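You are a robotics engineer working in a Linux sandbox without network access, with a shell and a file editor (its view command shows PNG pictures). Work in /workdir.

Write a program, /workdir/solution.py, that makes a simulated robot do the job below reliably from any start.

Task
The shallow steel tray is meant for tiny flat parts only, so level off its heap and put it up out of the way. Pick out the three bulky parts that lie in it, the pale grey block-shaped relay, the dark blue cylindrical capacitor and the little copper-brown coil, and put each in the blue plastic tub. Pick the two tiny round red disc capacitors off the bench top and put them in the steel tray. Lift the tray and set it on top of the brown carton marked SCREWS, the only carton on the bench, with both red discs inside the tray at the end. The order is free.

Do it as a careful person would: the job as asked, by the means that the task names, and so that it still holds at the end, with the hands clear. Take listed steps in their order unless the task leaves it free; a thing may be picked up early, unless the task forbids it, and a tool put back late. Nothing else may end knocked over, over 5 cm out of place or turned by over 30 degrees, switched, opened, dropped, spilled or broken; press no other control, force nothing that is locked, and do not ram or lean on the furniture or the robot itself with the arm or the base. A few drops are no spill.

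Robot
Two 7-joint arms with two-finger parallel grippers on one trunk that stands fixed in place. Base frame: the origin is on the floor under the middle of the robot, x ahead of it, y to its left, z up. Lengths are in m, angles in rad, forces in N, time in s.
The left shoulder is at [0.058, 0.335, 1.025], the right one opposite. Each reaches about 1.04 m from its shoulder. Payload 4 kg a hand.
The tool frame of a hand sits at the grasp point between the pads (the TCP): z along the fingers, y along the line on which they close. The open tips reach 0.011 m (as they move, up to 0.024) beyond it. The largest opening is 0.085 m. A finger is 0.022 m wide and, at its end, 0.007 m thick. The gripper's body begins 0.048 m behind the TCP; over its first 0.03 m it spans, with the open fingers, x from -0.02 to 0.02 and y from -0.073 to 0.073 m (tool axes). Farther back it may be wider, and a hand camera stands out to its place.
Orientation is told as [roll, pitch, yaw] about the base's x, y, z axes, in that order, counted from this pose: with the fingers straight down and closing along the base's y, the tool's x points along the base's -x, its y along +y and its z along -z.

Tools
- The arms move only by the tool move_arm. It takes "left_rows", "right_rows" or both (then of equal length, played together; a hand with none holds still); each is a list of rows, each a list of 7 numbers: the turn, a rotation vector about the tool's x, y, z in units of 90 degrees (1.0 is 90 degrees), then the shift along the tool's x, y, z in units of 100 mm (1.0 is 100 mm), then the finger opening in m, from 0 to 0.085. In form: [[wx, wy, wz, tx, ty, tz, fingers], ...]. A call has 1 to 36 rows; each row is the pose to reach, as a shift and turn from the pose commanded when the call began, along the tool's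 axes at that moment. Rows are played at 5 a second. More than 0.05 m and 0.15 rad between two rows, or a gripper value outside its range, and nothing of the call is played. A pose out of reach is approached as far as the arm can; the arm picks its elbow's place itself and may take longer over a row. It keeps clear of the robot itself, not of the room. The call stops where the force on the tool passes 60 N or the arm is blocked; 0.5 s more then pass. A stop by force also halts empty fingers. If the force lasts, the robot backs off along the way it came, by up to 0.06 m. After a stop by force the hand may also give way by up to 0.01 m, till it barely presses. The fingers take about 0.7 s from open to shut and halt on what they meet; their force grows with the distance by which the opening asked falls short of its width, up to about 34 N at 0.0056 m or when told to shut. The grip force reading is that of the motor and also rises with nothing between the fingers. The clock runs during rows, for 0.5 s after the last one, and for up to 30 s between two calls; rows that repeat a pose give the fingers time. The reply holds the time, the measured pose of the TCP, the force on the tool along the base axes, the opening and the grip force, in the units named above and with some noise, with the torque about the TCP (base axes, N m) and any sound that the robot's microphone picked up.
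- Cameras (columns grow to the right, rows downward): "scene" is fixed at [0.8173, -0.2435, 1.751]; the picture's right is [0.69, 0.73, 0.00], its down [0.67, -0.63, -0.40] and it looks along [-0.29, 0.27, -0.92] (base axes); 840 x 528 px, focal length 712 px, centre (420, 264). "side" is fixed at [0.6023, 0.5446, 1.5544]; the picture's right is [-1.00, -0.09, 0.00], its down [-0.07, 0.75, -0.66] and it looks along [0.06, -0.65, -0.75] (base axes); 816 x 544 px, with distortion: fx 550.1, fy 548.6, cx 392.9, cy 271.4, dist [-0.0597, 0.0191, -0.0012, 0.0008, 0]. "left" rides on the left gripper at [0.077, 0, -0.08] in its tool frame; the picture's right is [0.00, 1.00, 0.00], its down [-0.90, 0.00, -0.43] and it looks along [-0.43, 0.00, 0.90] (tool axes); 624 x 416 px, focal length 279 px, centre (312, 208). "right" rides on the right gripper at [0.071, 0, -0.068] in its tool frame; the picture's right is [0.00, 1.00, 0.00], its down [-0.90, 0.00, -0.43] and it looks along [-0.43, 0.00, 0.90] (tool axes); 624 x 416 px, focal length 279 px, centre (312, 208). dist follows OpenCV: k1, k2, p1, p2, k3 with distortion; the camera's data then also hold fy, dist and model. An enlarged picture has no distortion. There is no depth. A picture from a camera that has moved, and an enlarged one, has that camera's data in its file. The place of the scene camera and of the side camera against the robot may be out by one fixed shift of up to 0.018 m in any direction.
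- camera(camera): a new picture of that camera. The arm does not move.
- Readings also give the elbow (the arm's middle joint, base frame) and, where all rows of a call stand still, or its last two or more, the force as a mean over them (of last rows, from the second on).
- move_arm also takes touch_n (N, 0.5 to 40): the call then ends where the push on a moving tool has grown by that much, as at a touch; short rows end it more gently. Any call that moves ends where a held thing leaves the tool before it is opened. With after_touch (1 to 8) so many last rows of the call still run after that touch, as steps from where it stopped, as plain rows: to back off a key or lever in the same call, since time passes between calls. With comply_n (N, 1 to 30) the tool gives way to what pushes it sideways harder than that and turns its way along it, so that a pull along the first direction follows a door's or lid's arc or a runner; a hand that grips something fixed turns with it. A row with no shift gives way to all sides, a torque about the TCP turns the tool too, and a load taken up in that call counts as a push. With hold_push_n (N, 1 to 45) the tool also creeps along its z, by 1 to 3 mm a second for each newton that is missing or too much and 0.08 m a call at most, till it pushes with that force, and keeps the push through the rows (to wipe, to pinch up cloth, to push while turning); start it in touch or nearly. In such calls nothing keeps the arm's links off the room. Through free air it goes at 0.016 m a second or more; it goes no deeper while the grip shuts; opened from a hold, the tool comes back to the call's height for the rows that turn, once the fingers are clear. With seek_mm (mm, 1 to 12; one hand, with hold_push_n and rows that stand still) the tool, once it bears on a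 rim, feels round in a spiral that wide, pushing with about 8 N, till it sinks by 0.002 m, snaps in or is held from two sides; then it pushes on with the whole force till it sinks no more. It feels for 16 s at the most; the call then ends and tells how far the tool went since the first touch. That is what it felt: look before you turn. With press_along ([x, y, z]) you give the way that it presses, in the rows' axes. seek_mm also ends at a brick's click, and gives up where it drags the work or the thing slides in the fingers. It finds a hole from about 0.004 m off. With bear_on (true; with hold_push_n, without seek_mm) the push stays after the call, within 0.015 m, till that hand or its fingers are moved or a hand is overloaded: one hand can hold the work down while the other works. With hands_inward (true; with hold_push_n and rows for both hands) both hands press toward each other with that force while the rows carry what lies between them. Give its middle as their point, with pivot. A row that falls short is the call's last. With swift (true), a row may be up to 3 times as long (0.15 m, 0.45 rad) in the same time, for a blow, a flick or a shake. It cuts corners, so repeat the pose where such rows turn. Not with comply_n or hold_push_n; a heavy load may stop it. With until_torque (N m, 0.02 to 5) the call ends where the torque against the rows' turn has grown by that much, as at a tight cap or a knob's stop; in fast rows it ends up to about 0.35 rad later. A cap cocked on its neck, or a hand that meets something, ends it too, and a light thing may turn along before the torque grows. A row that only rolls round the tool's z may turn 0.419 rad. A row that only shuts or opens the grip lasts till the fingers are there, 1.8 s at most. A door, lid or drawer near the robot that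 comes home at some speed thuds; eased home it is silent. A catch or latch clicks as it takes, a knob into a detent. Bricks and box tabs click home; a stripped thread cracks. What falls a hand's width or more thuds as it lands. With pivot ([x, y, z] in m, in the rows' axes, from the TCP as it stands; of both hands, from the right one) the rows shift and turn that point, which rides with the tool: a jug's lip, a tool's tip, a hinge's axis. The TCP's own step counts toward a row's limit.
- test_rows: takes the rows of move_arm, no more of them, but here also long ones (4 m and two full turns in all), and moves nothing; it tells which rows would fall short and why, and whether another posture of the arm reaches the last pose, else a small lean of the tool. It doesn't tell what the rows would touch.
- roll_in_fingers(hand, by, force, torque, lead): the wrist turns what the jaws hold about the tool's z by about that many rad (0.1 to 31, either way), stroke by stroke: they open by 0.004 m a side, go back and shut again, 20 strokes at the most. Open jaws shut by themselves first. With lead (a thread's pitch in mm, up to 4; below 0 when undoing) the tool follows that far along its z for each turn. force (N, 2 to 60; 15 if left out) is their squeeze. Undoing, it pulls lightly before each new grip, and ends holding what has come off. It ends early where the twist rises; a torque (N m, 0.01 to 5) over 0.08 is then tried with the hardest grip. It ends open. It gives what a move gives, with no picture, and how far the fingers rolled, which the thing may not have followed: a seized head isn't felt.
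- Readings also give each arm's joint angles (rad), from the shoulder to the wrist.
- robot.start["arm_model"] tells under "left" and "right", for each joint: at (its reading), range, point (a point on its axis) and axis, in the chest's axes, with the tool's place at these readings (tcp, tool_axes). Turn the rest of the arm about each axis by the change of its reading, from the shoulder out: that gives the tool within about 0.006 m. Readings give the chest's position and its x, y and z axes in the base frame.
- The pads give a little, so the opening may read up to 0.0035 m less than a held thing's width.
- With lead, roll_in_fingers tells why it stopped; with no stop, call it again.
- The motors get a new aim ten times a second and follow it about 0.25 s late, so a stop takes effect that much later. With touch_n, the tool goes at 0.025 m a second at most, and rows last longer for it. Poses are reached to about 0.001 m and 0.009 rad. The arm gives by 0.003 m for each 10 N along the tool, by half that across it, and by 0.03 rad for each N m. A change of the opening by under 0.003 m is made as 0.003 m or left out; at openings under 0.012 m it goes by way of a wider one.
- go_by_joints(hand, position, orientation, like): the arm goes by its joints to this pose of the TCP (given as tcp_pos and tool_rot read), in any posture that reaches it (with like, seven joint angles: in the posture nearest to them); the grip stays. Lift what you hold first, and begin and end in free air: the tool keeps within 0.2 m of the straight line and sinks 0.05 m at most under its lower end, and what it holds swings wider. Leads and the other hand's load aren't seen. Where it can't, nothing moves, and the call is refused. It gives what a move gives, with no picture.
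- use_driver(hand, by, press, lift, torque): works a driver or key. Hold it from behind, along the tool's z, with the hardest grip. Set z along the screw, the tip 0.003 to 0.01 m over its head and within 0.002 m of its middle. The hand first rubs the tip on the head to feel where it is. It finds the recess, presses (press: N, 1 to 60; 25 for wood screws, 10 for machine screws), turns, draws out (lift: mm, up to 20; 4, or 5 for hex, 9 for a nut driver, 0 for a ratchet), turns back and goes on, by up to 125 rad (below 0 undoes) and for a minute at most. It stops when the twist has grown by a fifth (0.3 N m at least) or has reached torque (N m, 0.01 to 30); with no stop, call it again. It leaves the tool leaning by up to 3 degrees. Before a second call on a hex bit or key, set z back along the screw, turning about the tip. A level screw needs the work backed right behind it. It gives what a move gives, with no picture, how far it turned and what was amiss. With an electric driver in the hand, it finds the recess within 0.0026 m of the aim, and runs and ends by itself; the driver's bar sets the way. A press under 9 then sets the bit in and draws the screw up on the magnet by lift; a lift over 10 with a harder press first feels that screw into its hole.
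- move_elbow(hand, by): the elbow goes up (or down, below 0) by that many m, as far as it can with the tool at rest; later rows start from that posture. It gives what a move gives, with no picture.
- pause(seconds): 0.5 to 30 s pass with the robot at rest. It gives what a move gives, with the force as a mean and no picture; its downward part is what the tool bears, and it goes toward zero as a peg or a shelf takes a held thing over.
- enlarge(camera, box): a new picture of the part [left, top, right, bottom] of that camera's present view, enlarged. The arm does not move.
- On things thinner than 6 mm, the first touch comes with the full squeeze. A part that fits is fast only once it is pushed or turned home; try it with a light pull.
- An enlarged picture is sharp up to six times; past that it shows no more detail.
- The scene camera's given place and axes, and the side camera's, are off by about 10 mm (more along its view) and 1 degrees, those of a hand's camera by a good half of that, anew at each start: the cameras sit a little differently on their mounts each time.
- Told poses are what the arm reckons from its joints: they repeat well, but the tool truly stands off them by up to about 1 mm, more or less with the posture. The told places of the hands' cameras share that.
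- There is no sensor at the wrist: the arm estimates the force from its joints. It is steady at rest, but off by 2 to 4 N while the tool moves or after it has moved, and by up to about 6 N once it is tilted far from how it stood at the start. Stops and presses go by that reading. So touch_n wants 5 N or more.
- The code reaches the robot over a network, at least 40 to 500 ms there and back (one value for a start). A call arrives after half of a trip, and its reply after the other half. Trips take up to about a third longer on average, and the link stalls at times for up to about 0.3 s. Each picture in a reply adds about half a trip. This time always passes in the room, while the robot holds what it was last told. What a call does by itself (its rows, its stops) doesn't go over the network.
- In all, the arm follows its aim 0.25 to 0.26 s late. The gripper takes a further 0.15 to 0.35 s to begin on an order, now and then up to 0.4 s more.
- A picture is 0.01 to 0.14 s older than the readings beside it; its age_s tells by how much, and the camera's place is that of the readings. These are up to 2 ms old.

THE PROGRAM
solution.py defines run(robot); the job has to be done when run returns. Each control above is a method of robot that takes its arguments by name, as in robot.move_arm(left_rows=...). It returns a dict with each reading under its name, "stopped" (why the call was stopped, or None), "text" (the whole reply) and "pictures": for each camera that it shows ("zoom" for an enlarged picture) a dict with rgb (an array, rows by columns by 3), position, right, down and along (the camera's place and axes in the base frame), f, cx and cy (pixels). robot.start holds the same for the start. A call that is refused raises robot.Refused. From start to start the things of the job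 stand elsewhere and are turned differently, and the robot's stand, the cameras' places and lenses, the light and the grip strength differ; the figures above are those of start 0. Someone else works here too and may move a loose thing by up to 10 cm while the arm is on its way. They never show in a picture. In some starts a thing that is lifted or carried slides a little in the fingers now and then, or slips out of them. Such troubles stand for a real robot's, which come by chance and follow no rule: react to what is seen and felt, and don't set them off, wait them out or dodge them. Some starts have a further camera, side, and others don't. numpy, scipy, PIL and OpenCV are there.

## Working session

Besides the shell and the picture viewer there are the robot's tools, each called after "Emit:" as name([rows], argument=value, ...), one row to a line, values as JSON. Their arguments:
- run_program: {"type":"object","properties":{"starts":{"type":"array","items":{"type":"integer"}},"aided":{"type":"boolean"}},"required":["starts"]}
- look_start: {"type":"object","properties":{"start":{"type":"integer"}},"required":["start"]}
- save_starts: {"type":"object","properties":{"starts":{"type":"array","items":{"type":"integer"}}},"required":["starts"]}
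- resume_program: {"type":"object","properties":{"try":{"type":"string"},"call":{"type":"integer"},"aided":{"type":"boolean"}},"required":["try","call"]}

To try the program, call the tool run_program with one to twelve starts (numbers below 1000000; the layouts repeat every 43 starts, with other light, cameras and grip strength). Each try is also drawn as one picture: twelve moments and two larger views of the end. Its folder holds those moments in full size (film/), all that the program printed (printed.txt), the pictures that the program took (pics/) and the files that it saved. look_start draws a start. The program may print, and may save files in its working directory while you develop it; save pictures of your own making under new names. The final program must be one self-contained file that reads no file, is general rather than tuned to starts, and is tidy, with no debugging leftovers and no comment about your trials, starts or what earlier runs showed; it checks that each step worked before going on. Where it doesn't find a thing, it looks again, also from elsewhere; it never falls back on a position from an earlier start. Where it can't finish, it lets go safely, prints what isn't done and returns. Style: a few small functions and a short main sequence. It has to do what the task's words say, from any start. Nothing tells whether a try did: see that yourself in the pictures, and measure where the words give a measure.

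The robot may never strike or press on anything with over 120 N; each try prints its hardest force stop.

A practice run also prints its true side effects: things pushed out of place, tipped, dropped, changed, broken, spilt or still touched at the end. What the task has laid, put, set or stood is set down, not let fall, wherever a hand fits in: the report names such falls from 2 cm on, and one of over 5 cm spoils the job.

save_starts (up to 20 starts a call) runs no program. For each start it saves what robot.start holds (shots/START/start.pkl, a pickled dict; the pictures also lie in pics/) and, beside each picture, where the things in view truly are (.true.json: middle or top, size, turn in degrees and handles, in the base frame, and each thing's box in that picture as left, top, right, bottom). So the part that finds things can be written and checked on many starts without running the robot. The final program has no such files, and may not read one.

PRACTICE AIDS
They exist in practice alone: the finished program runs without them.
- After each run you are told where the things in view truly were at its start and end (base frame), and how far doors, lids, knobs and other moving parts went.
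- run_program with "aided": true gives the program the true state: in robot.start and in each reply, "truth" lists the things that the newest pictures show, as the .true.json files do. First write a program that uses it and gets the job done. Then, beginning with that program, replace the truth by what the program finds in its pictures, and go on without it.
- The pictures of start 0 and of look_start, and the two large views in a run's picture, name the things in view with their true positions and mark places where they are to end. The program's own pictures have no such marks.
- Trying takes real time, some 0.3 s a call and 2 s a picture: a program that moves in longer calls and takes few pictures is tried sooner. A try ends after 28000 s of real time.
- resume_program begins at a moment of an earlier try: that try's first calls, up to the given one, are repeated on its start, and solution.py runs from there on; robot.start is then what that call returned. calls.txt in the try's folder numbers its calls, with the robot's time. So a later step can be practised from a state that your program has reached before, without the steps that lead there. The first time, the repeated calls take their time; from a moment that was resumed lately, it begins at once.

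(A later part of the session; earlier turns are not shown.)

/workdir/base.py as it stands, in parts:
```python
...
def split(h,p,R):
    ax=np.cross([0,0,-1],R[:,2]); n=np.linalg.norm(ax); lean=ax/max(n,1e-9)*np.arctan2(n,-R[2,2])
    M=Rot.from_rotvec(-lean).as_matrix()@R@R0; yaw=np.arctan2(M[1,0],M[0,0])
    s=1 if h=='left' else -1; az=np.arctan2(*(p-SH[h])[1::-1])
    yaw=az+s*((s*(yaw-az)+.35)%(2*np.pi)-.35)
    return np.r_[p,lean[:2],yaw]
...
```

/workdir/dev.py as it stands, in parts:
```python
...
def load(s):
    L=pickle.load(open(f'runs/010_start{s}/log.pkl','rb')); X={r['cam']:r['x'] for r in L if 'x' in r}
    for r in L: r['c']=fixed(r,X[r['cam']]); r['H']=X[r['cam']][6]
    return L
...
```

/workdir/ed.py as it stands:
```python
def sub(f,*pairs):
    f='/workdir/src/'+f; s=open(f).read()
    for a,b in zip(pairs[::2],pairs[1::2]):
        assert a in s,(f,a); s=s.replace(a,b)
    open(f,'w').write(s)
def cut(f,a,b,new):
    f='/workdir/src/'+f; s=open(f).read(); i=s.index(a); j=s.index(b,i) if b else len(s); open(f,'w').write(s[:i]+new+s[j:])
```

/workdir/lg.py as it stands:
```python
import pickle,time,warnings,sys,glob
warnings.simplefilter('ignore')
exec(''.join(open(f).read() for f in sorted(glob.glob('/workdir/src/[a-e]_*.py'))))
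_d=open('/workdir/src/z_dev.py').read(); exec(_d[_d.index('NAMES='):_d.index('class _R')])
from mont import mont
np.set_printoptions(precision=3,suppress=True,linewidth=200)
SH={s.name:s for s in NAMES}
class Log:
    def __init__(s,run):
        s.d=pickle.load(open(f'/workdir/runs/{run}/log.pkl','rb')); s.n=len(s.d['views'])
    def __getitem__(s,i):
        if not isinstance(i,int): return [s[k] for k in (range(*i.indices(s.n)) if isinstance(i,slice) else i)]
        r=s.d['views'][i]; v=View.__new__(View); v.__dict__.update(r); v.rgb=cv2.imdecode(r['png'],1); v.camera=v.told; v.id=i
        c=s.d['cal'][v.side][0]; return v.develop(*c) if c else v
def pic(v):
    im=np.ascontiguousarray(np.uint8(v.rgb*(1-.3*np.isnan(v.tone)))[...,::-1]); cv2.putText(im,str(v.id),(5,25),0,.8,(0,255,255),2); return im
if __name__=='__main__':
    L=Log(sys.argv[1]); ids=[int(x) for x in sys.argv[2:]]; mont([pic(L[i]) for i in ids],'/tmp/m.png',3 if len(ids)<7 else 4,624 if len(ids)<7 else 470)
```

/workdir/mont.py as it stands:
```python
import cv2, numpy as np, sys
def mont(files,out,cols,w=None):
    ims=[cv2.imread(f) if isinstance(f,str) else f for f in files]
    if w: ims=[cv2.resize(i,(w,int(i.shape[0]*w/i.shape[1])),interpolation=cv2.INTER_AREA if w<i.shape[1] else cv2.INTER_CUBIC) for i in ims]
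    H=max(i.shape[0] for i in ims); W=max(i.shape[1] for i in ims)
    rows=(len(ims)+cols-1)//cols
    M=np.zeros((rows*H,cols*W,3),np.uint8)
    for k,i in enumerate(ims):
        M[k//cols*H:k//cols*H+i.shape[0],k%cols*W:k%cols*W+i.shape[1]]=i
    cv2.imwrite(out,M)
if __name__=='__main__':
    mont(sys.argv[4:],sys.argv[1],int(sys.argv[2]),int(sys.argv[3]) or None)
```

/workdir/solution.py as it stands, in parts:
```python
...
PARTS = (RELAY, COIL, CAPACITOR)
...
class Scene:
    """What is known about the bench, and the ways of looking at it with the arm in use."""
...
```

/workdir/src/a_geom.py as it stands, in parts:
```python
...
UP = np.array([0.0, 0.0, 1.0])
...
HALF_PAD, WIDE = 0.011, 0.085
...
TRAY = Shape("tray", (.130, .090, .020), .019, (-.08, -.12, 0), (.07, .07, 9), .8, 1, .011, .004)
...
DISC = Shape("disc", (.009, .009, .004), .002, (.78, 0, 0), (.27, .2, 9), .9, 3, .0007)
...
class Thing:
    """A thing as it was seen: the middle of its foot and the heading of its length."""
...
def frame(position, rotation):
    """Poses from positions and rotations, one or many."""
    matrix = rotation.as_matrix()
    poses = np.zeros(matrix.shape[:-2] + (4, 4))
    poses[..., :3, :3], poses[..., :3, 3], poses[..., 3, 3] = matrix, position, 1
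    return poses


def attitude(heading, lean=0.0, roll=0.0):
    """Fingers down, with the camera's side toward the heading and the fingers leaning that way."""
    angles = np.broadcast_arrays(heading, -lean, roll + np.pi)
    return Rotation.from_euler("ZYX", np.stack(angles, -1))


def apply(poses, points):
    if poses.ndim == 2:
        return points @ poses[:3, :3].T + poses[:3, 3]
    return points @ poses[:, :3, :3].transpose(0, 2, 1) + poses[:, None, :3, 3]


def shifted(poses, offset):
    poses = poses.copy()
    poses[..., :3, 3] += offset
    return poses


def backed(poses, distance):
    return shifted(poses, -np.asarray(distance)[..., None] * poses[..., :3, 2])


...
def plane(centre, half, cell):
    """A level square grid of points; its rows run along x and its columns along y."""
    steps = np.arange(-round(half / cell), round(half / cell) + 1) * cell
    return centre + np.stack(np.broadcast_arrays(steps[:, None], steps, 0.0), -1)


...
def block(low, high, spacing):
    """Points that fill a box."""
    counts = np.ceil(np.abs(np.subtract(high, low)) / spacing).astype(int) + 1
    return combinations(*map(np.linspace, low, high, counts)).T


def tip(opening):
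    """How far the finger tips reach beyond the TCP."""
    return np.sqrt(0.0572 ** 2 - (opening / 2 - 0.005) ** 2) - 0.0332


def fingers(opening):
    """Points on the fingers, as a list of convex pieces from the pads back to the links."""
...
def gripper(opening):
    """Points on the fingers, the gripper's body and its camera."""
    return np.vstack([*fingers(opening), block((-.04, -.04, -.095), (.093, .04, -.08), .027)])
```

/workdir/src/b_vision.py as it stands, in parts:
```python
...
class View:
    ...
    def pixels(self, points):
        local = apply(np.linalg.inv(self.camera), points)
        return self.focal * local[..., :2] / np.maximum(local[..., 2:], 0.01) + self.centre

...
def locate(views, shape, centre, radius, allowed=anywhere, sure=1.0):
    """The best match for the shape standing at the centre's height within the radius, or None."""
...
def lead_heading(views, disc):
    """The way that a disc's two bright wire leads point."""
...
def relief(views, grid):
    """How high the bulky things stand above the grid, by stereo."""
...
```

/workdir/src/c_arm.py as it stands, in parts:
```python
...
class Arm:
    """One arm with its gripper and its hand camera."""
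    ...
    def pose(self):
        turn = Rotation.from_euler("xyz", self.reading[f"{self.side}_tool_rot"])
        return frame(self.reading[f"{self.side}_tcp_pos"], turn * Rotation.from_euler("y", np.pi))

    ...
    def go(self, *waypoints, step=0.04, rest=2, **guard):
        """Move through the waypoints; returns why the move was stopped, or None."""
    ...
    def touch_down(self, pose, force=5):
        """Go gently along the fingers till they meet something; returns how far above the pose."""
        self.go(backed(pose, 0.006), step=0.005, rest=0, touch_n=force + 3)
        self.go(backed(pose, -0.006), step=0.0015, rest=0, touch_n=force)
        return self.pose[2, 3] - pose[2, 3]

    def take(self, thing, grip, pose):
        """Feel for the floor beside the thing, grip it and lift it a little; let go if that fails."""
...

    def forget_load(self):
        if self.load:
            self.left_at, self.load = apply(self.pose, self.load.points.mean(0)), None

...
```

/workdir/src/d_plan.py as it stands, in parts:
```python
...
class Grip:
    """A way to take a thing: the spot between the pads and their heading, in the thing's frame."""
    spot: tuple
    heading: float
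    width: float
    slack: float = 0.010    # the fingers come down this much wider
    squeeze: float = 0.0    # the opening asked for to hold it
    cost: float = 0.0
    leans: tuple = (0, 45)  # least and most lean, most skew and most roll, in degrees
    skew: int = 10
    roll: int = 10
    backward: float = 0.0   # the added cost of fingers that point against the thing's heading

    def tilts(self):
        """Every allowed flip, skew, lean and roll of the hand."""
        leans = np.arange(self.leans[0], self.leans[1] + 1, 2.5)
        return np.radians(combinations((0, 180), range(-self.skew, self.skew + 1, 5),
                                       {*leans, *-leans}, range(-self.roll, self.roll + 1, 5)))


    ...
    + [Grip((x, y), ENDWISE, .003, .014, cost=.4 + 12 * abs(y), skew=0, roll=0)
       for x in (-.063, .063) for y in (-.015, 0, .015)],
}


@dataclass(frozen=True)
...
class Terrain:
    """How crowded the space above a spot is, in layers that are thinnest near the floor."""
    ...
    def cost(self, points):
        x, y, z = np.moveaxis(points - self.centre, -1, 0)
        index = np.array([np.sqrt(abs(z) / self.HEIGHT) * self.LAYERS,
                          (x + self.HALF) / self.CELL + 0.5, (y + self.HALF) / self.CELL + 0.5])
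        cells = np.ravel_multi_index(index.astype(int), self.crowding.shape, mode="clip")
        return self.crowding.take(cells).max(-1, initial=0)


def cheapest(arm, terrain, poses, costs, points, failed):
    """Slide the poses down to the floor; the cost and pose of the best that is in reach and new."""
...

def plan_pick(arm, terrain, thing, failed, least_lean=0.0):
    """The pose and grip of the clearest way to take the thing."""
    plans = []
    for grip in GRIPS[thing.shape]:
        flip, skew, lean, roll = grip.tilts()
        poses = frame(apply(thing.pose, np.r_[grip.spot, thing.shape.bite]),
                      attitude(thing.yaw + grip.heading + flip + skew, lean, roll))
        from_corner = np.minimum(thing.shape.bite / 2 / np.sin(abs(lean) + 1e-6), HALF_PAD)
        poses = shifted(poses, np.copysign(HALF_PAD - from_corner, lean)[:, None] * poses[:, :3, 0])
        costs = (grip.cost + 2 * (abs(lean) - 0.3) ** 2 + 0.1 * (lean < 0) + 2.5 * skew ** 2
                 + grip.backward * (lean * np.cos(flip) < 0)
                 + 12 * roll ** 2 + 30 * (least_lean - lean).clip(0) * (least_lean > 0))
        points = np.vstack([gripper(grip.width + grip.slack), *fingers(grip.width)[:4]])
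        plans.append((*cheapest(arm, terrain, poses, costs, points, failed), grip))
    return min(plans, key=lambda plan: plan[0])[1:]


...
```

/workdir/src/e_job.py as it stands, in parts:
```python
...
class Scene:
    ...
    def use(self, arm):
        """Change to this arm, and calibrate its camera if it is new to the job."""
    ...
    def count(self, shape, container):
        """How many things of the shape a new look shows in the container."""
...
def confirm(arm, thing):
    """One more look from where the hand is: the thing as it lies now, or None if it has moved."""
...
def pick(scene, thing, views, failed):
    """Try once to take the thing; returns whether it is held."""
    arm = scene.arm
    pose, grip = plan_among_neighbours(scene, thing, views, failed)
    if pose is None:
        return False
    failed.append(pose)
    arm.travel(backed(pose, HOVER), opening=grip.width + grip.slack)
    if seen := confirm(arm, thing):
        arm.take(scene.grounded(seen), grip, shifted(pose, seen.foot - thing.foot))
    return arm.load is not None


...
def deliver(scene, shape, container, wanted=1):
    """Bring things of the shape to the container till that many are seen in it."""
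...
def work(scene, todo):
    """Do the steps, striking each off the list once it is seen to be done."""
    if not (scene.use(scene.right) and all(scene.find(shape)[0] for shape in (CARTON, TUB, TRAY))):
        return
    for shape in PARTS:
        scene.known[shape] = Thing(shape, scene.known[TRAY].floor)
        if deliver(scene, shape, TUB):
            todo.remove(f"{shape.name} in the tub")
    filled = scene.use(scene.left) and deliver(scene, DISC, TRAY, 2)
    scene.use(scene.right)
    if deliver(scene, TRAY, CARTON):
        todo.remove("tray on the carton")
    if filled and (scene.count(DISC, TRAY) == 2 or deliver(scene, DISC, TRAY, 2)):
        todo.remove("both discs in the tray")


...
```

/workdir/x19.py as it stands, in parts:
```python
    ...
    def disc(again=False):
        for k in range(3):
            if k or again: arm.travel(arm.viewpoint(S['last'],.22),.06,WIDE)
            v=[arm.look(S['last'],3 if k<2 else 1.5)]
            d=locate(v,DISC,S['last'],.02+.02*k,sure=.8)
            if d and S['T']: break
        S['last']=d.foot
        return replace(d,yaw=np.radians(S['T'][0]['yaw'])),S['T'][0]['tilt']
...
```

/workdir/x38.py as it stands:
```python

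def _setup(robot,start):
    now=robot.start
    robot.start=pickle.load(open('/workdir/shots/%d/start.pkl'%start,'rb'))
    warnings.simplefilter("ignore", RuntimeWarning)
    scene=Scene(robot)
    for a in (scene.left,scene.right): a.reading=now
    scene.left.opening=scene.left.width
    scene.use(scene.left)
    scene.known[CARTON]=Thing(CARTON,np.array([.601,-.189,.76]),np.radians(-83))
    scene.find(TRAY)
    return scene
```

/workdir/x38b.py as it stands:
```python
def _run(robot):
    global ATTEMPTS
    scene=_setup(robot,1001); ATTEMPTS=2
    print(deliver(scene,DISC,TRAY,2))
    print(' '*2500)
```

```bash
cd /workdir
cat > t14.py <<'EOF'
from lg import *
import types
DRAG=.025
def plan_drag(arm, terrain, disc, failed):
    plans = []
    for side in (1, -1):
        poses = frame(disc.foot, attitude(np.radians(range(0, 360, 5))))
        poses = shifted(poses, side * (HALF_PAD - 0.004) * poses[:, :3, 0])
        path = block((-0.007, -.005, 0.004), (DRAG, .005, 0.004), .002) + (0, 0, tip(0))
        points = np.vstack([gripper(0), gripper(0) + (DRAG, 0, 0), path]) 
        points = np.vstack([gripper(0), gripper(0) + (side * DRAG, 0, 0), path*(side,1,1)]) 
        plans.append((*cheapest(arm, terrain, poses, np.zeros(len(poses)), points, failed), side))
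    return plans
st=pickle.load(open('shots/1001/start.pkl','rb')); arm=Arm(types.SimpleNamespace(start=st),'left')
L=Log('039_start1001'); V=L[18:21]; b=L.d['cal']['left'][1]
d=locate(V,DISC,np.array([.649,.103,b]),.02); d=replace(d,yaw=lead_heading(V,d))
T=Terrain(d.foot,[Thing(TRAY,np.array([.684,-.008,b]),np.radians(174))],V,d)
for c,p,s in plan_drag(arm,T,d,[]): print(c,p[:3,3],np.degrees(np.arctan2(*(s*p[1::-1,0]))),s)
top=relief(V,plane(d.foot,.13,.001)); print((top[126:135:2,128:146]*1000).astype(int))
print(T.crowding[[0,12,20,30,34],130,128:142].round(1))
EOF
python3 t14.py; grep -h "plan_pick disc" runs/03[23]_*/dev.txt | awk '{print $6}' | sort -n | awk '{a[NR]=$1} END{for(i=1;i<=NR;i++) printf "%s ",a[i]}'
```

```text
0.06139948591589928 [0.65  0.096 0.789] -80.00000000000003 1
0.06139948591589928 [0.65  0.096 0.789] -80.00000000000001 -1
[[ 0  0  0  0  0  0  0  0  0  0  0 30 30 32 34 34 34 34]
 [ 0  0  0  0  0  0  0  0  0  0  0 30 30 32 34 34 34 34]
 [ 0  0  0  0  0  0  0  0  0  0  0  0 30 32 34 34 34 34]
 [ 0  0  0  0  0  0  0  0  0  0  0  0 30 32 32 34 34 34]
 [ 0  0  0  0  0  0  0  0  0  0  0  0 30 32 32 34 34 34]]
[[0.  0.  0.  0.  0.  0.  0.  0.  0.3 0.8 1.4 1.8 4.5 7.1]
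 [0.  0.  0.  0.  0.  0.  0.  0.  0.3 0.9 1.5 1.9 4.4 6.4]
 [0.  0.  0.  0.  0.  0.  0.  0.1 0.4 1.  1.6 1.9 4.3 5.8]
 [0.  0.  0.  0.  0.  0.  0.  0.2 0.6 1.1 1.7 2.  4.1 5.4]
 [0.  0.  0.  0.  0.  0.  0.  0.  0.  0.1 0.4 0.8 1.4 2.1]]
0.10 0.10 0.10 0.10 0.10 0.11 0.12 0.18 0.21 0.22 0.24 0.25 0.25 0.25 0.25 0.25 0.25 0.25 0.26 0.28 0.31 0.33 0.33 0.33 0.33 0.35 0.35 0.35 0.36 0.37 0.40 0.43 0.43 0.50 0.52 0.53 0.62 0.66 0.67 0.87 0.92 1.02 1.04 1.20 1.28 1.47 2.59 2.60 4.11 4.60 4.60 4.70 4.84 
```

```bash
cd /workdir && cat > t15.py <<'EOF'
from lg import *
import types,re
exec(open('t14.py').read().split('st=pickle')[0].split('import types')[1])
st=pickle.load(open('shots/1001/start.pkl','rb')); arm=Arm(types.SimpleNamespace(start=st),'left')
ims=[]
for f in sorted(glob.glob('runs/02[57]_*/dev.txt')+glob.glob('runs/03[23]_*/dev.txt')):
    lines=open(f).read().split('\n'); L=None; lastd=None; tray=None; prev=None
    for i,l in enumerate(lines):
        if m:=re.match(r'\s+v(\d+)\+3 r0.04    disc \S+ @\((\S+) (\S+) (\S+)',l): lastd=m
        if m:=re.match(r'\s+v(\d+)\+3 r0.1\d    tray \S+ @\((\S+) (\S+) (\S+) (\S+)\)',l): tray=Thing(TRAY,np.array([float(m[k]) for k in(2,3,4)]),np.radians(float(m[5])))
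        if 'plan_pick disc' in l and float(l.split()[5])>.85:
            L=L or Log(f.split('/')[1]); k=int(lastd[1]); V=L[k:k+3]
            if V[0].side!='left': continue
            d=locate(V,DISC,np.array([float(lastd[j]) for j in(2,3,4)]),.01,sure=.5); d=replace(d,yaw=lead_heading(V,d))
            if prev is not None and np.linalg.norm(prev-d.foot)<.002: continue
            prev=d.foot
            T=Terrain(d.foot,[tray],V,d); c=min(p[0] for p in plan_drag(arm,T,d,[]))
            p,g=plan_pick(arm,T,d,[]); pts=np.vstack([gripper(g.width+g.slack),*fingers(g.width)[:4]])
            cr=T.cost(apply(p,pts))
            res=next(x for x in lines[i:] if ' pick disc' in x).split()[4]
            if cr>.5:
                im=pic(V[0])[108:308,212:412].copy(); cv2.putText(im,str(len(ims)),(3,20),0,.7,(0,255,255),2)
                print(len(ims),f.split('/')[1],'logged',l.split()[5],res,'now gripcost %.2f crowd %.2f drag %.2f'%(g.cost,cr,c)); ims.append(im)
mont(ims,'/tmp/m.png',7)
EOF
python3 t15.py
```

```text
0 025_start26 logged 1.74 HELD now gripcost 0.50 crowd 1.57 drag 1.50
1 025_start27 logged 2.04 HELD now gripcost 0.10 crowd 1.39 drag 1.07
2 025_start3 logged 3.40 HELD now gripcost 0.20 crowd 2.57 drag 0.35
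3 025_start47 logged 4.60 FAILED now gripcost 0.00 crowd 4.50 drag 0.86
4 025_start47 logged 2.96 FAILED now gripcost 1.20 crowd 1.93 drag 3.56
5 025_start47 logged 3.46 HELD now gripcost 0.50 crowd 3.04 drag 3.21
6 025_start59 logged 11.38 FAILED now gripcost 0.65 crowd 10.14 drag 1.50
7 025_start63 logged 1.78 HELD now gripcost 0.00 crowd 1.24 drag inf
8 025_start66 logged 1.94 HELD now gripcost 0.20 crowd 0.63 drag inf
9 025_start74 logged 1.54 HELD now gripcost 0.50 crowd 0.70 drag 1.50
10 027_start349 logged 8.09 HELD now gripcost 0.00 crowd 7.62 drag inf
11 027_start352 logged 2.86 HELD now gripcost 0.20 crowd 1.21 drag inf
12 027_start361 logged 6.81 FAILED now gripcost 1.20 crowd 5.69 drag 2.57
13 027_start361 logged 5.31 FAILED now gripcost 0.00 crowd 4.54 drag 6.10
14 027_start361 logged 5.50 FAILED now gripcost 0.10 crowd 4.55 drag 6.26
15 027_start361 logged 5.52 FAILED now gripcost 0.00 crowd 4.50 drag 6.26
16 027_start361 logged 6.61 FAILED now gripcost 0.50 crowd 4.50 drag 6.10
17 027_start361 logged 6.07 FAILED now gripcost 0.00 crowd 4.55 drag 6.26
18 027_start362 logged 4.47 FAILED now gripcost 0.00 crowd 4.50 drag 1.50
19 032_start692 logged 4.60 FAILED now gripcost 0.00 crowd 4.50 drag 1.12
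20 032_start706 logged 4.60 HELD now gripcost 0.00 crowd 4.50 drag 2.14
21 032_start714 logged 2.60 HELD now gripcost 0.50 crowd 2.14 drag 1.50
22 032_start717 logged 2.59 HELD now gripcost 1.20 crowd 1.48 drag 1.35
23 033_start691 logged 4.11 FAILED now gripcost 0.20 crowd 2.72 drag 0.35
```

View /tmp/m.png

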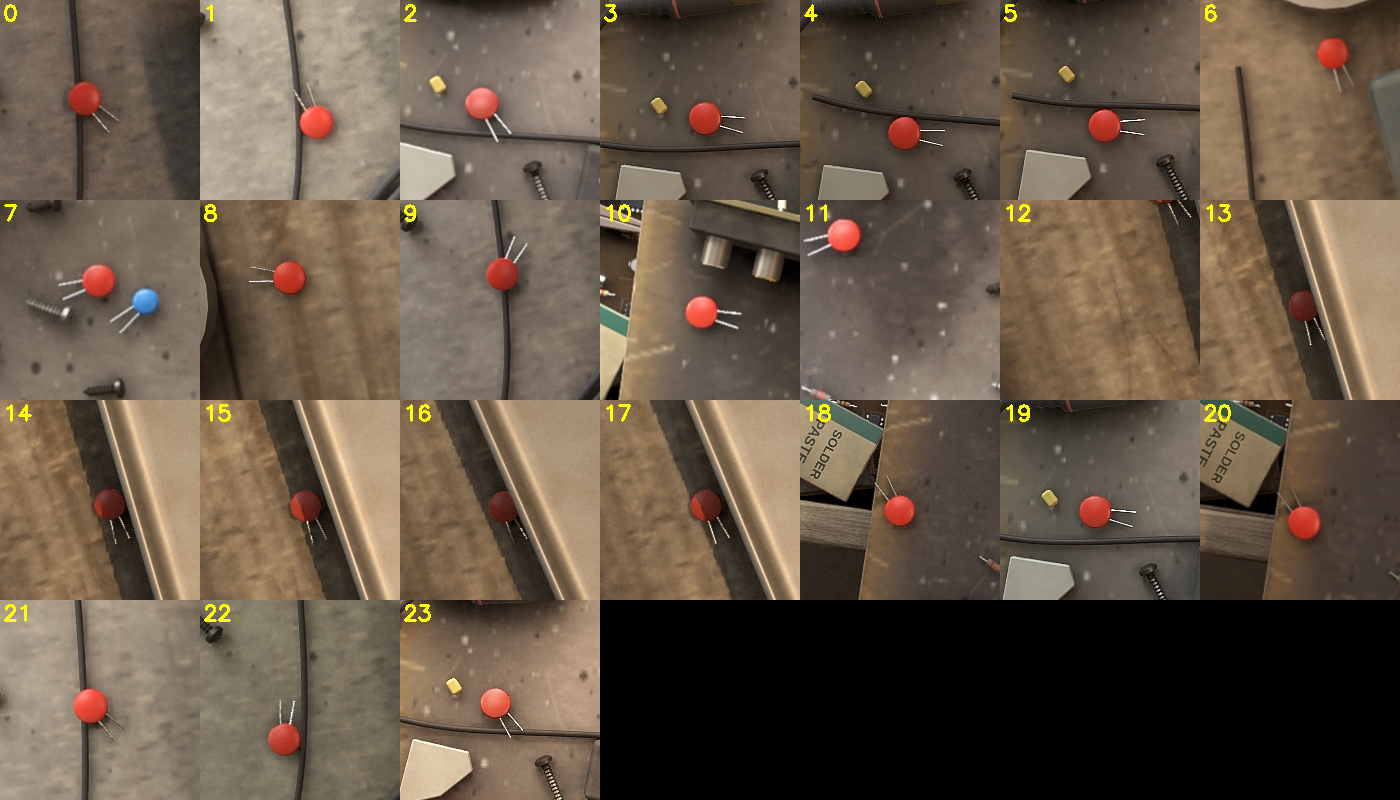

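```bash
cd /workdir && python3 - <<'EOF'
from ed import sub
sub('c_arm.py','''    def forget_load(self):
''','''    def drag(self, pose, distance):
        """Rest the shut fingers on a disc and draw it along the tool's x; not if they meet more."""
        if self.touch_down(pose) < 0.007:
            pressed = shifted(self.pose, -0.002 * UP)
            self.go(pressed, shifted(pressed, distance * pose[:3, 0]), step=0.004)
        self.go(backed(self.pose, 0.045), step=0.015, rest=0)

    def forget_load(self):
''')
sub('d_plan.py','''against the thing's heading

''','''against the thing's heading
    drag: float = 0.0       # if set, the thing is not gripped but drawn this far

''')
sub('d_plan.py','''       for x in (-.063, .063) for y in (-.015, 0, .015)],
}
''','''       for x in (-.063, .063) for y in (-.015, 0, .015)],
}
DRAGS = {DISC: [Grip((0, 0), 0, 0, 0, cost=3, drag=distance) for distance in (-.025, .025)]}
''')
sub('d_plan.py','''def plan_pick(arm, terrain, thing, failed, least_lean=0.0):
    """The pose and grip of the clearest way to take the thing."""
    plans = []
''','''def plan_drag(arm, terrain, thing, failed, grip):
    """The cost and pose of drawing a hemmed-in thing into the open under the fingers' edge."""
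    poses = frame(thing.foot, attitude(np.radians(range(0, 360, 5))))
    poses = shifted(poses, np.copysign(HALF_PAD - 0.004, grip.drag) * poses[:, :3, 0])
    points = np.vstack([gripper(0) + (x, 0, 0) for x in np.linspace(0, grip.drag, 3)])
    return cheapest(arm, terrain, poses, np.full(len(poses), grip.cost), points, failed)


def plan_pick(arm, terrain, thing, failed, least_lean=0.0):
    """The pose and grip of the clearest way to take the thing, or else to free it."""
    plans = [(*plan_drag(arm, terrain, thing, failed, grip), grip)
             for grip in DRAGS.get(thing.shape, [])]
''')
sub('e_job.py','''    if seen := confirm(arm, thing):
        arm.take(''','''    if grip.drag:
        arm.drag(pose, grip.drag)
    elif seen := confirm(arm, thing):
        arm.take(''')
sub('e_job.py','''    filled = scene.use(scene.left) and deliver(scene, DISC, TRAY, 2)
''','''    if scene.use(scene.left):
        deliver(scene, DISC, TRAY, 2)
''')
sub('e_job.py','''    if filled and (scene.count(DISC, TRAY) == 2 or deliver(scene, DISC, TRAY, 2)):''','''    if scene.count(DISC, TRAY) == 2 or deliver(scene, DISC, TRAY, 2):''')
EOF
python3 - <<'EOF'
s=open('/workdir/t15.py').read()
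s=s.replace("exec(open('t14.py').read().split('st=pickle')[0].split('import types')[1])\n","").replace("c=min(p[0] for p in plan_drag(arm,T,d,[]))","c,pp,gg=min(((*plan_drag(arm,T,d,[],g),g) for g in DRAGS[DISC]),key=lambda x:x[0])")
s=s.replace("if cr>.5:","if cr>.5 or g.drag:").replace("ims.append(im)","ims.append(im)\n                if pp is not None: cv2.arrowedLine(im,*[tuple((V[0].pixels(q)-(212,108)).astype(int).tolist()) for q in (d.foot,d.foot+gg.drag*pp[:3,0])],(0,255,0) if g.drag else (255,128,0),1)")
open('/workdir/t15.py','w').write(s)
EOF
python3 t15.py
```

```text
0 025_start26 logged 1.74 HELD now gripcost 0.50 crowd 1.57 drag 7.50
1 025_start27 logged 2.04 HELD now gripcost 0.10 crowd 1.39 drag 5.57
2 025_start3 logged 3.40 HELD now gripcost 0.20 crowd 2.57 drag 5.14
3 025_start47 logged 4.60 FAILED now gripcost 0.00 crowd 4.50 drag 5.00
4 025_start47 logged 2.96 FAILED now gripcost 1.20 crowd 1.93 drag 7.50
5 025_start47 logged 3.46 HELD now gripcost 0.50 crowd 3.04 drag 7.50
6 025_start59 logged 11.38 FAILED now gripcost 3.00 crowd 1.75 drag 4.75
7 025_start63 logged 1.78 HELD now gripcost 0.00 crowd 1.24 drag inf
8 025_start66 logged 1.94 HELD now gripcost 0.20 crowd 0.63 drag inf
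9 025_start74 logged 1.54 HELD now gripcost 0.50 crowd 0.70 drag 7.50
10 027_start349 logged 8.09 HELD now gripcost 0.00 crowd 7.62 drag inf
11 027_start352 logged 2.86 HELD now gripcost 0.20 crowd 1.21 drag inf
12 027_start361 logged 6.81 FAILED now gripcost 1.20 crowd 5.69 drag 7.50
13 027_start361 logged 5.31 FAILED now gripcost 0.00 crowd 4.54 drag 9.26
14 027_start361 logged 5.50 FAILED now gripcost 0.10 crowd 4.55 drag 9.26
15 027_start361 logged 5.52 FAILED now gripcost 0.00 crowd 4.50 drag 9.34
16 027_start361 logged 6.61 FAILED now gripcost 0.50 crowd 4.50 drag 9.26
17 027_start361 logged 6.07 FAILED now gripcost 0.00 crowd 4.55 drag 9.26
18 027_start362 logged 4.47 FAILED now gripcost 0.00 crowd 4.50 drag 5.57
19 032_start692 logged 4.60 FAILED now gripcost 0.00 crowd 4.50 drag 5.72
20 032_start706 logged 4.60 HELD now gripcost 0.00 crowd 4.50 drag 7.50
21 032_start714 logged 2.60 HELD now gripcost 0.50 crowd 2.14 drag 7.50
22 032_start717 logged 2.59 HELD now gripcost 1.20 crowd 1.48 drag 6.56
23 033_start691 logged 4.11 FAILED now gripcost 0.20 crowd 2.72 drag 5.14
```

View /tmp/m.png

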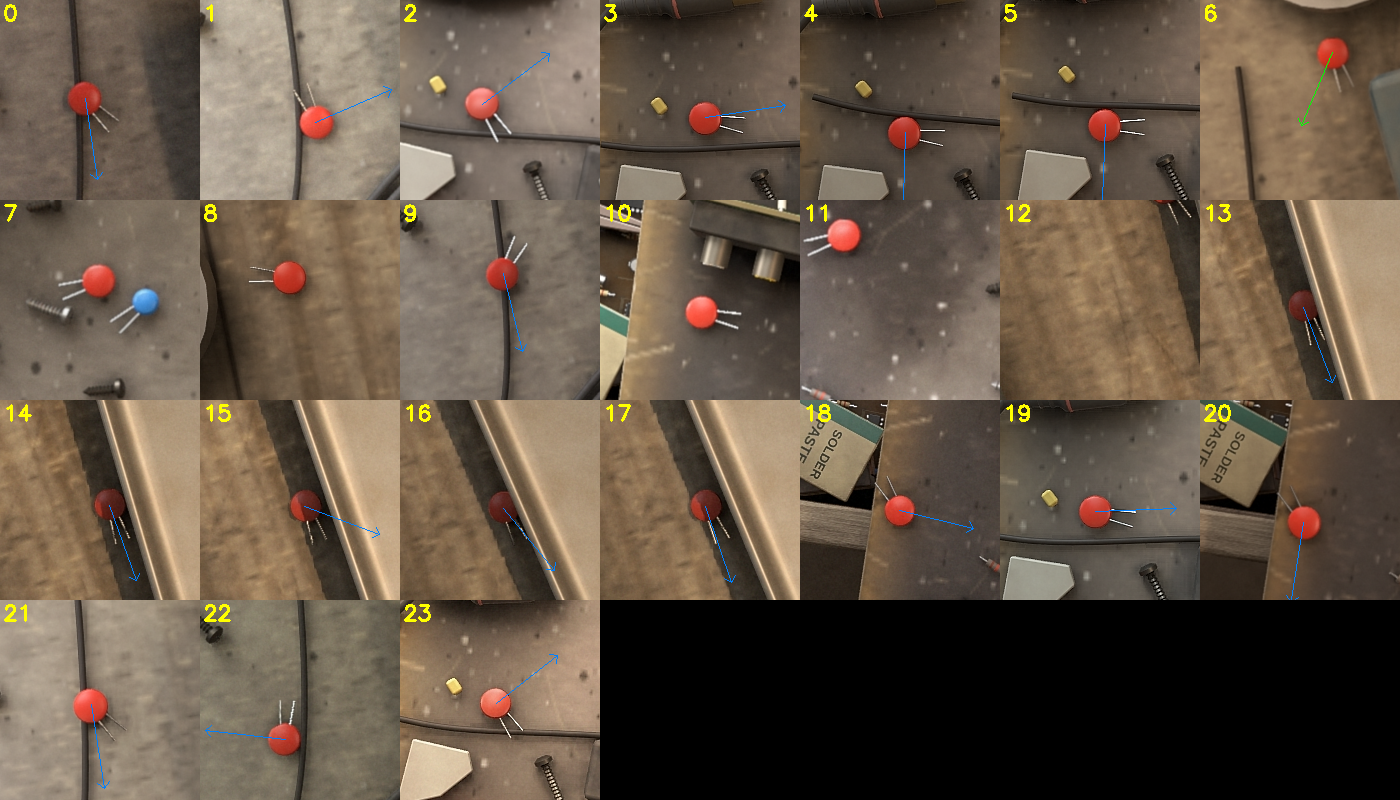

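```bash
cd /workdir && sed -i 's/cost=3, drag=distance/cost=1.5, drag=distance/' src/d_plan.py && cat src/[a-e]_*.py src/z_dev.py x38.py x38b.py > solution.py; grep -n "pick disc\|LOST\|plan_pick disc" runs/027_start361/dev.txt | cut -c1-110 | head -14; grep -m3 "carton\|tub" runs/027_start361/dev.txt
```

```text
108:[169 306s] plan_pick disc cost 1.29 (0.734 0.407 0.786) h19 l27 r-0 w0.0165+0.0075 spot (0.004, 0) cpu 0.1
114:      !! LOST disc 178 (0.735 0.407 0.797) h19 l28 r0 0.01
116:[180 325s] pick disc FAILED cpu 0.7
120:[188 334s] plan_pick disc cost 0.74 (0.736 0.405 0.786) h-62 l32 r-0 w0.0090+0.0065 spot (0.007, 0) cpu 0.
125:[197 352s] pick disc HELD 0.0070 cpu 0.7
142:[218 384s] plan_pick disc cost 0.42 (0.678 0.267 0.786) h-14 l30 r-0 w0.0090+0.0065 spot (0.003, 0) cpu 0.
147:[227 400s] pick disc HELD 0.0067 cpu 0.8
150:      !! LOST disc 228 (0.661 0.121 0.851) h-21 l30 r-0 0.0059
162:[242 418s] plan_pick disc cost 6.81 (0.684 0.098 0.786) h99 l15 r-0 w0.0165+0.0075 spot (0.004, 0) cpu 0.1
167:[250 435s] pick disc FAILED cpu 1.2
177:[258 447s] plan_pick disc cost 4.72 (0.683 0.095 0.790) h2 l30 r-0 w0.0090+0.0065 spot (0.003, 0) cpu 0.1
183:[268 465s] pick disc FAILED cpu 1.4
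193:[276 474s] plan_pick disc cost 5.31 (0.679 0.101 0.790) h-7 l40 r-0 w0.0090+0.0065 spot (0.003, 0) cpu 0.1
199:[286 495s] pick disc FAILED cpu 1.4
    v0+6 r0.42    carton 1.04 @(0.718 -0.209 0.760 174) err(0.5 0.0 -0)
    v6+3 r0.13    carton 1.12 @(0.716 -0.209 0.760 175) err(-1.0 0.0 1)
    v0+6 r0.42    tub 0.89 @(0.600 -0.074 0.760 0) err(0.5 0.5 0)
```

Emit:
resume_program(try="037_start1001", call=189, aided=true)

```text
start 1001: the program ran to its end; ended at 636 s after 173 calls; force stops 0; side effects: none; picture: runs/041_start1001/film.png
truly, at the start (base frame, m): relay middle [0.72, -0.01, 0.775], turned 180.0 degrees; blue parts tub middle [0.797, -0.188, 0.78], turned 133.0 degrees; capacitor middle [0.642, -0.006, 0.771], turned -90.0 degrees; choke coil middle [0.684, -0.012, 0.77], turned 180.0 degrees; disc capacitor middle [0.671, 0.087, 0.762], turned -21.0 degrees; parts tray middle [0.68, -0.01, 0.77], turned 175.0 degrees; disc capacitor middle [0.802, 0.368, 0.762], turned -145.0 degrees; spares box middle [0.601, -0.189, 0.805], turned -173.0 degrees; far socket switch middle [0.523, 0.345, 0.798], turned to -10.0 degrees (shut -10.0, open 10.0); black plug adapter middle [0.514, 0.401, 0.812], turned -120.0 degrees; iron rest middle [0.565, 0.12, 0.782], turned -92.0 degrees; heat sink middle [0.574, 0.284, 0.775], turned -130.0 degrees; middle socket switch middle [0.546, 0.383, 0.798], turned to -10.0 degrees (shut -10.0, open 10.0); orange iron plug middle [0.54, 0.434, 0.808], turned -120.0 degrees; extension board middle [0.529, 0.392, 0.778], turned -120.0 degrees; near socket switch middle [0.567, 0.419, 0.798], turned to -10.0 degrees (shut -10.0, open 10.0)
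truly, at the end (base frame, m): relay middle [0.822, -0.205, 0.775], turned -155.0 degrees; blue parts tub middle [0.798, -0.187, 0.78], turned 132.0 degrees; capacitor middle [0.798, -0.183, 0.771], turned 159.0 degrees; choke coil middle [0.775, -0.162, 0.77], turned 143.0 degrees; disc capacitor middle [0.69, -0.011, 0.767], turned -28.0 degrees; parts tray middle [0.683, -0.007, 0.77], turned 174.0 degrees; disc capacitor middle [0.679, -0.005, 0.766], turned 159.0 degrees; spares box middle [0.601, -0.189, 0.805], turned -173.0 degrees; iron rest middle [0.565, 0.12, 0.782], turned -92.0 degrees; AV line tester middle [0.68, 0.15, 0.777], turned -176.0 degrees; tester switch middle [0.715, 0.162, 0.795], turned to -10.0 degrees (shut -10.0, open 10.0); sprung battery contact middle [0.792, 0.009, 0.785], slid to -0.0 (shut 0.0, open 0.004); battery checker middle [0.82, 0.03, 0.775], turned -8.0 degrees; black test button middle [0.848, 0.047, 0.78], slid to -0.0 (shut 0.0, open 0.001); brass wool tip cleaner middle [0.785, 0.19, 0.773], turned 180.0 degrees; heat sink middle [0.574, 0.284, 0.775], turned -130.0 degrees
truly, parts that move: far socket switch turns from -10 (shut) to 10 (open) degrees: -10 at the start, -10 to -10 on the way, -10 at the end; middle socket switch turns from -10 (shut) to 10 (open) degrees: -10 at the start, -10 to -10 on the way, -10 at the end; near socket switch turns from -10 (shut) to 10 (open) degrees: -10 at the start, -10 to -10 on the way, -10 at the end; tester switch turns from -10 (shut) to 10 (open) degrees: -10 at the start, -10 to -10 on the way, -10 at the end; sprung battery contact slides from 0 (shut) to 4 (open) mm: -0 at the start, -0 to -0 on the way, -0 at the end; black test button slides from 0 (shut) to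 1 (open) mm: -0 at the start, -0 to -0 on the way, -0 at the end; red slider slides from 0 (shut) to 12 (open) mm: -0 at the start, -0 to -0 on the way, -0 at the end
```

```bash
cd /workdir && grep -v "r0.08" runs/041_start1001/dev.txt | cut -c1-150 | tail -n +16
```

```text
    v15+3 r0.04    disc 1.06 @(0.634 0.421 0.761 -180) err(-14.0 317.4 -21)
[38 404s] is_round no cpu 0.0
    v15+3 r0.04 no disc 0.50 @(0.624 0.391 0.761 -180) err(-23.8 287.7 -21)
    v0+6 r0.42    disc 0.63 @(0.649 0.102 0.761 -180) err(1.0 -1.1 -21)
    v18+3 r0.04    disc 1.34 @(0.649 0.103 0.761 -180) err(1.2 -0.6 -21)
[44 414s] is_round True cpu 0.0
[44 414s] lead_heading disc 1.34 @(0.649 0.103 0.761 20) err(1.2 -0.6 -1) cpu 0.0
    v18+3 r0.11 no tray 0.44 @(0.665 0.064 0.761 94) err(-17.5 71.0 -80)
[44 414s] plan_pick disc cost 1.57 (0.649 0.096 0.785) h90 l-0 r0 w0.0000+0.0000 spot (0, 0) cpu 0.1
[49 428s] touch_down 3.7 mm F[0.6, -0.6, 0.9] cpu 0.0
[51 432s] pick disc FAILED cpu 1.3
    v21+3 r0.04    disc 1.31 @(0.648 0.080 0.761 -180) err(1.5 -0.6 -20)
[59 444s] is_round True cpu 0.0
[59 444s] lead_heading disc 1.31 @(0.648 0.080 0.761 18) err(1.5 -0.6 -2) cpu 0.0
    v21+3 r0.11 no tray 0.43 @(0.671 0.066 0.761 86) err(-11.5 73.0 -88)
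[59 444s] plan_pick disc cost 0.10 (0.652 0.081 0.787) h18 l30 r-0 w0.0090+0.0065 spot (0.007, 0) cpu 0.1
    v24+1 r0.02    disc 1.37 @(0.647 0.080 0.761 -180) err(0.8 -0.6 -20)
[63 451s] confirm disc [-0.8  0. ] 1.42 1.37 cpu 0.1
[65 458s] touch_down 0.1 mm F[-0.2, -0.7, -0.4] cpu 0.0
[67 461s] set_fingers 0.0055 -> 0.0075 f5 cpu 0.0
[68 463s] pick disc HELD 0.0075 cpu 1.3
[68 463s] plan_put cost 0.00 (0.688 -0.011 0.791) h-26 l30 r-0 cpu 0.1
[70 468s] confirm tray [0. 0.] 0.97 0.97 cpu 0.1
[72 474s] touch_down 0.2 mm F[1.0, -0.9, 1.5] cpu 0.0
[73 474s] confirm tray [0. 0.] 0.71 0.71 cpu 0.1
[74 476s] set_fingers 0.0160 -> 0.0161 f0 cpu 0.0
    v27+3 r0.13    tray 1.28 @(0.685 -0.008 0.761 174) err(2.0 -1.0 0)
[83 487s] count disc in tray: 1 cpu 1.0
    v0+6 r0.42    disc 0.55 @(0.897 0.475 0.761 -180) err(248.5 371.4 -21)
    v30+3 r0.04 no disc 0.64 @(0.921 0.474 0.761 -180) err(238.0 480.4 21)
    v0+6 r0.42    disc 0.56 @(0.877 0.451 0.761 -180) err(229.0 347.4 -21)
    v33+3 r0.04 no disc 0.69 @(0.884 0.456 0.761 -180) err(201.5 462.9 21)
    v0+6 r0.42 no disc 0.51 @(0.942 0.506 0.761 -180) err(294.0 402.2 -21)
[107 530s] survey  cpu 0.2
    v36+6 r0.42    disc 0.67 @(0.656 0.357 0.761 -180) err(-27.2 363.2 21)
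    v42+3 r0.04 no disc 0.90 @(0.657 0.349 0.761 -180) err(-26.2 355.2 21)
    v36+6 r0.42    disc 0.69 @(0.628 0.407 0.761 -180) err(-54.2 412.9 21)
    v45+3 r0.04    disc 1.12 @(0.629 0.407 0.761 -180) err(-53.5 412.9 21)
[119 549s] is_round no cpu 0.0
    v45+3 r0.04    disc 1.05 @(0.634 0.421 0.761 -180) err(-48.5 427.7 21)
[119 549s] is_round no cpu 0.0
    v45+3 r0.04 no disc 0.49 @(0.626 0.440 0.761 -180) err(-56.7 445.9 21)
    v36+6 r0.42    disc 0.66 @(0.634 0.422 0.761 -180) err(-48.5 427.9 21)
    v48+3 r0.04    disc 1.13 @(0.629 0.407 0.761 -180) err(-53.5 412.9 21)
[125 556s] is_round no cpu 0.0
    v48+3 r0.04    disc 1.07 @(0.634 0.421 0.761 -180) err(-48.5 427.4 21)
[125 556s] is_round no cpu 0.0
    v48+3 r0.04 no disc 0.48 @(0.625 0.439 0.761 -180) err(-57.2 445.2 21)
    v36+6 r0.42    disc 0.55 @(0.897 0.475 0.761 -180) err(214.3 481.4 21)
    v51+3 r0.04 no disc 0.57 @(0.911 0.470 0.761 -180) err(228.5 476.9 21)
    v36+6 r0.42 no disc 0.52 @(0.942 0.506 0.761 -180) err(259.5 512.4 21)
    v36+6 r0.12 no disc 0.43 @(0.486 -0.159 0.850 -180) err(-196.7 -152.3 21)
    v54+3 r0.13    tray 1.28 @(0.685 -0.008 0.761 174) err(2.0 -1.0 0)
[137 576s] count disc in tray: 1 cpu 0.6
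    v36+6 r0.42 no disc 0.52 @(0.942 0.506 0.761 -180) err(259.5 512.4 21)
[149 599s] survey  cpu 0.1
    v57+6 r0.42    disc 0.68 @(0.656 0.357 0.761 -180) err(-27.2 363.2 21)
    v63+3 r0.04 no disc 0.86 @(0.656 0.347 0.761 -180) err(-26.5 353.7 21)
    v57+6 r0.42    disc 0.66 @(0.634 0.422 0.761 -180) err(-48.5 427.9 21)
    v66+3 r0.04    disc 1.13 @(0.629 0.407 0.761 -180) err(-53.5 412.9 21)
[161 617s] is_round no cpu 0.0
    v66+3 r0.04    disc 1.06 @(0.634 0.421 0.761 -180) err(-48.5 427.4 21)
[161 617s] is_round no cpu 0.0
    v66+3 r0.04 no disc 0.48 @(0.626 0.439 0.761 -180) err(-57.0 445.4 21)
    v57+6 r0.42    disc 0.68 @(0.628 0.407 0.761 -180) err(-54.2 412.9 21)
    v69+3 r0.04    disc 1.11 @(0.629 0.407 0.761 -180) err(-53.2 413.2 21)
[167 625s] is_round no cpu 0.0
    v69+3 r0.04    disc 1.05 @(0.634 0.421 0.761 -180) err(-48.5 427.4 21)
[167 625s] is_round no cpu 0.0
    v69+3 r0.04 no disc 0.48 @(0.626 0.440 0.761 -180) err(-56.5 445.9 21)
    v57+6 r0.42 no disc 0.54 @(0.897 0.475 0.761 -180) err(214.3 481.4 21)
    v57+6 r0.12 no disc 0.44 @(0.487 -0.157 0.850 -180) err(-195.5 -150.1 21)
    v72+3 r0.13    tray 1.28 @(0.684 -0.008 0.761 174) err(1.5 -1.0 0)
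[173 635s] count disc in tray: 1 cpu 0.8
[173 635s] deliver disc False ======== cpu 19.3
real 257 pics 75 j1 0.862 0.571 MB 432
```

Emit:
save_starts(starts=[361])

```text
shots/361: start.pkl, pics/000_scene.true.json, pics/000_right.true.json, pics/000_left.true.json, pics/000_side.true.json
```

```bash
cd /workdir && cat > x42.py <<'EOF'
_run0=_run
def _run(robot):
    global PARTS
    now=robot.start; PARTS=()
    robot.start=pickle.load(open('/workdir/shots/361/start.pkl','rb'))
    _i=Scene.__init__
    def i2(s,r):
        _i(s,r)
        for a in (s.left,s.right): a.reading=now
        s.left.opening=s.left.width
    Scene.__init__=i2
    _run0(robot)
EOF
cat src/[a-e]_*.py src/z_dev.py x42.py > solution.py
```

```text
(no output)
```

Emit:
resume_program(try="027_start361", call=286, aided=true)

```text
start 361: the program ran to its end; ended at 1144 s after 416 calls; force stops 0; side effects: none; picture: runs/043_start361/film.png
truly, at the start (base frame, m): relay middle [0.72, 0.04, 0.775], turned 180.0 degrees; blue parts tub middle [0.6, -0.075, 0.78], turned 180.0 degrees; capacitor middle [0.642, 0.044, 0.771], turned -90.0 degrees; choke coil middle [0.684, 0.038, 0.77], turned 180.0 degrees; disc capacitor middle [0.682, 0.266, 0.762], turned -15.0 degrees; parts tray middle [0.68, 0.04, 0.77], turned 175.0 degrees; disc capacitor middle [0.736, 0.407, 0.762], turned -77.0 degrees; spares box middle [0.717, -0.209, 0.805], turned 84.0 degrees; far socket switch middle [0.523, 0.395, 0.798], turned to -10.0 degrees (shut -10.0, open 10.0); black plug adapter middle [0.514, 0.451, 0.812], turned -120.0 degrees; heat sink middle [0.574, 0.334, 0.775], turned -130.0 degrees; iron rest middle [0.565, 0.17, 0.782], turned -92.0 degrees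; middle socket switch middle [0.546, 0.433, 0.798], turned to -10.0 degrees (shut -10.0, open 10.0); orange iron plug middle [0.54, 0.484, 0.808], turned -120.0 degrees; extension board middle [0.529, 0.442, 0.778], turned -120.0 degrees; screw middle [0.623, 0.365, 0.762], turned 130.0 degrees
truly, at the end (base frame, m): relay middle [0.58, -0.067, 0.775], turned -90.0 degrees; blue parts tub middle [0.602, -0.074, 0.78], turned 180.0 degrees; capacitor middle [0.624, -0.065, 0.771], turned -110.0 degrees; choke coil middle [0.644, -0.077, 0.77], turned 161.0 degrees; disc capacitor middle [0.715, -0.209, 0.856], turned -168.0 degrees; parts tray middle [0.717, -0.21, 0.86], turned -166.0 degrees; disc capacitor middle [0.753, -0.21, 0.856], turned 10.0 degrees; spares box middle [0.717, -0.209, 0.805], turned 84.0 degrees; black plug adapter middle [0.514, 0.451, 0.812], turned -120.0 degrees; orange iron plug middle [0.54, 0.484, 0.808], turned -120.0 degrees; middle socket switch middle [0.546, 0.433, 0.798], turned to -10.0 degrees (shut -10.0, open 10.0); far socket switch middle [0.523, 0.395, 0.798], turned to -10.0 degrees (shut -10.0, open 10.0); near socket switch middle [0.567, 0.469, 0.798], turned to -10.0 degrees (shut -10.0, open 10.0); extension board middle [0.529, 0.442, 0.778], turned -120.0 degrees; soldering iron middle [0.571, 0.399, 0.773], turned -123.0 degrees; silver capacitor middle [0.629, 0.438, 0.767], turned -150.0 degrees
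truly, parts that move: far socket switch turns from -10 (shut) to 10 (open) degrees: -10 at the start, -10 to -10 on the way, -10 at the end; middle socket switch turns from -10 (shut) to 10 (open) degrees: -10 at the start, -10 to -10 on the way, -10 at the end; near socket switch turns from -10 (shut) to 10 (open) degrees: -10 at the start, -10 to -10 on the way, -10 at the end; sprung battery contact slides from 0 (shut) to 4 (open) mm: -0 at the start, -0 to -0 on the way, -0 at the end; mains switch turns from -10 (shut) to 10 (open) degrees: 10 at the start, 10 to 10 on the way, 10 at the end; tester switch turns from -10 (shut) to 10 (open) degrees: -10 at the start, -10 to -10 on the way, -10 at the end; black test button slides from 0 (shut) to 1 (open) mm: -0 at the start, -0 to -0 on the way, -0 at the end; red slider slides from 0 (shut) to 12 (open) mm: -0 at the start, -0 to -0 on the way, -0 at the end
All done.
```

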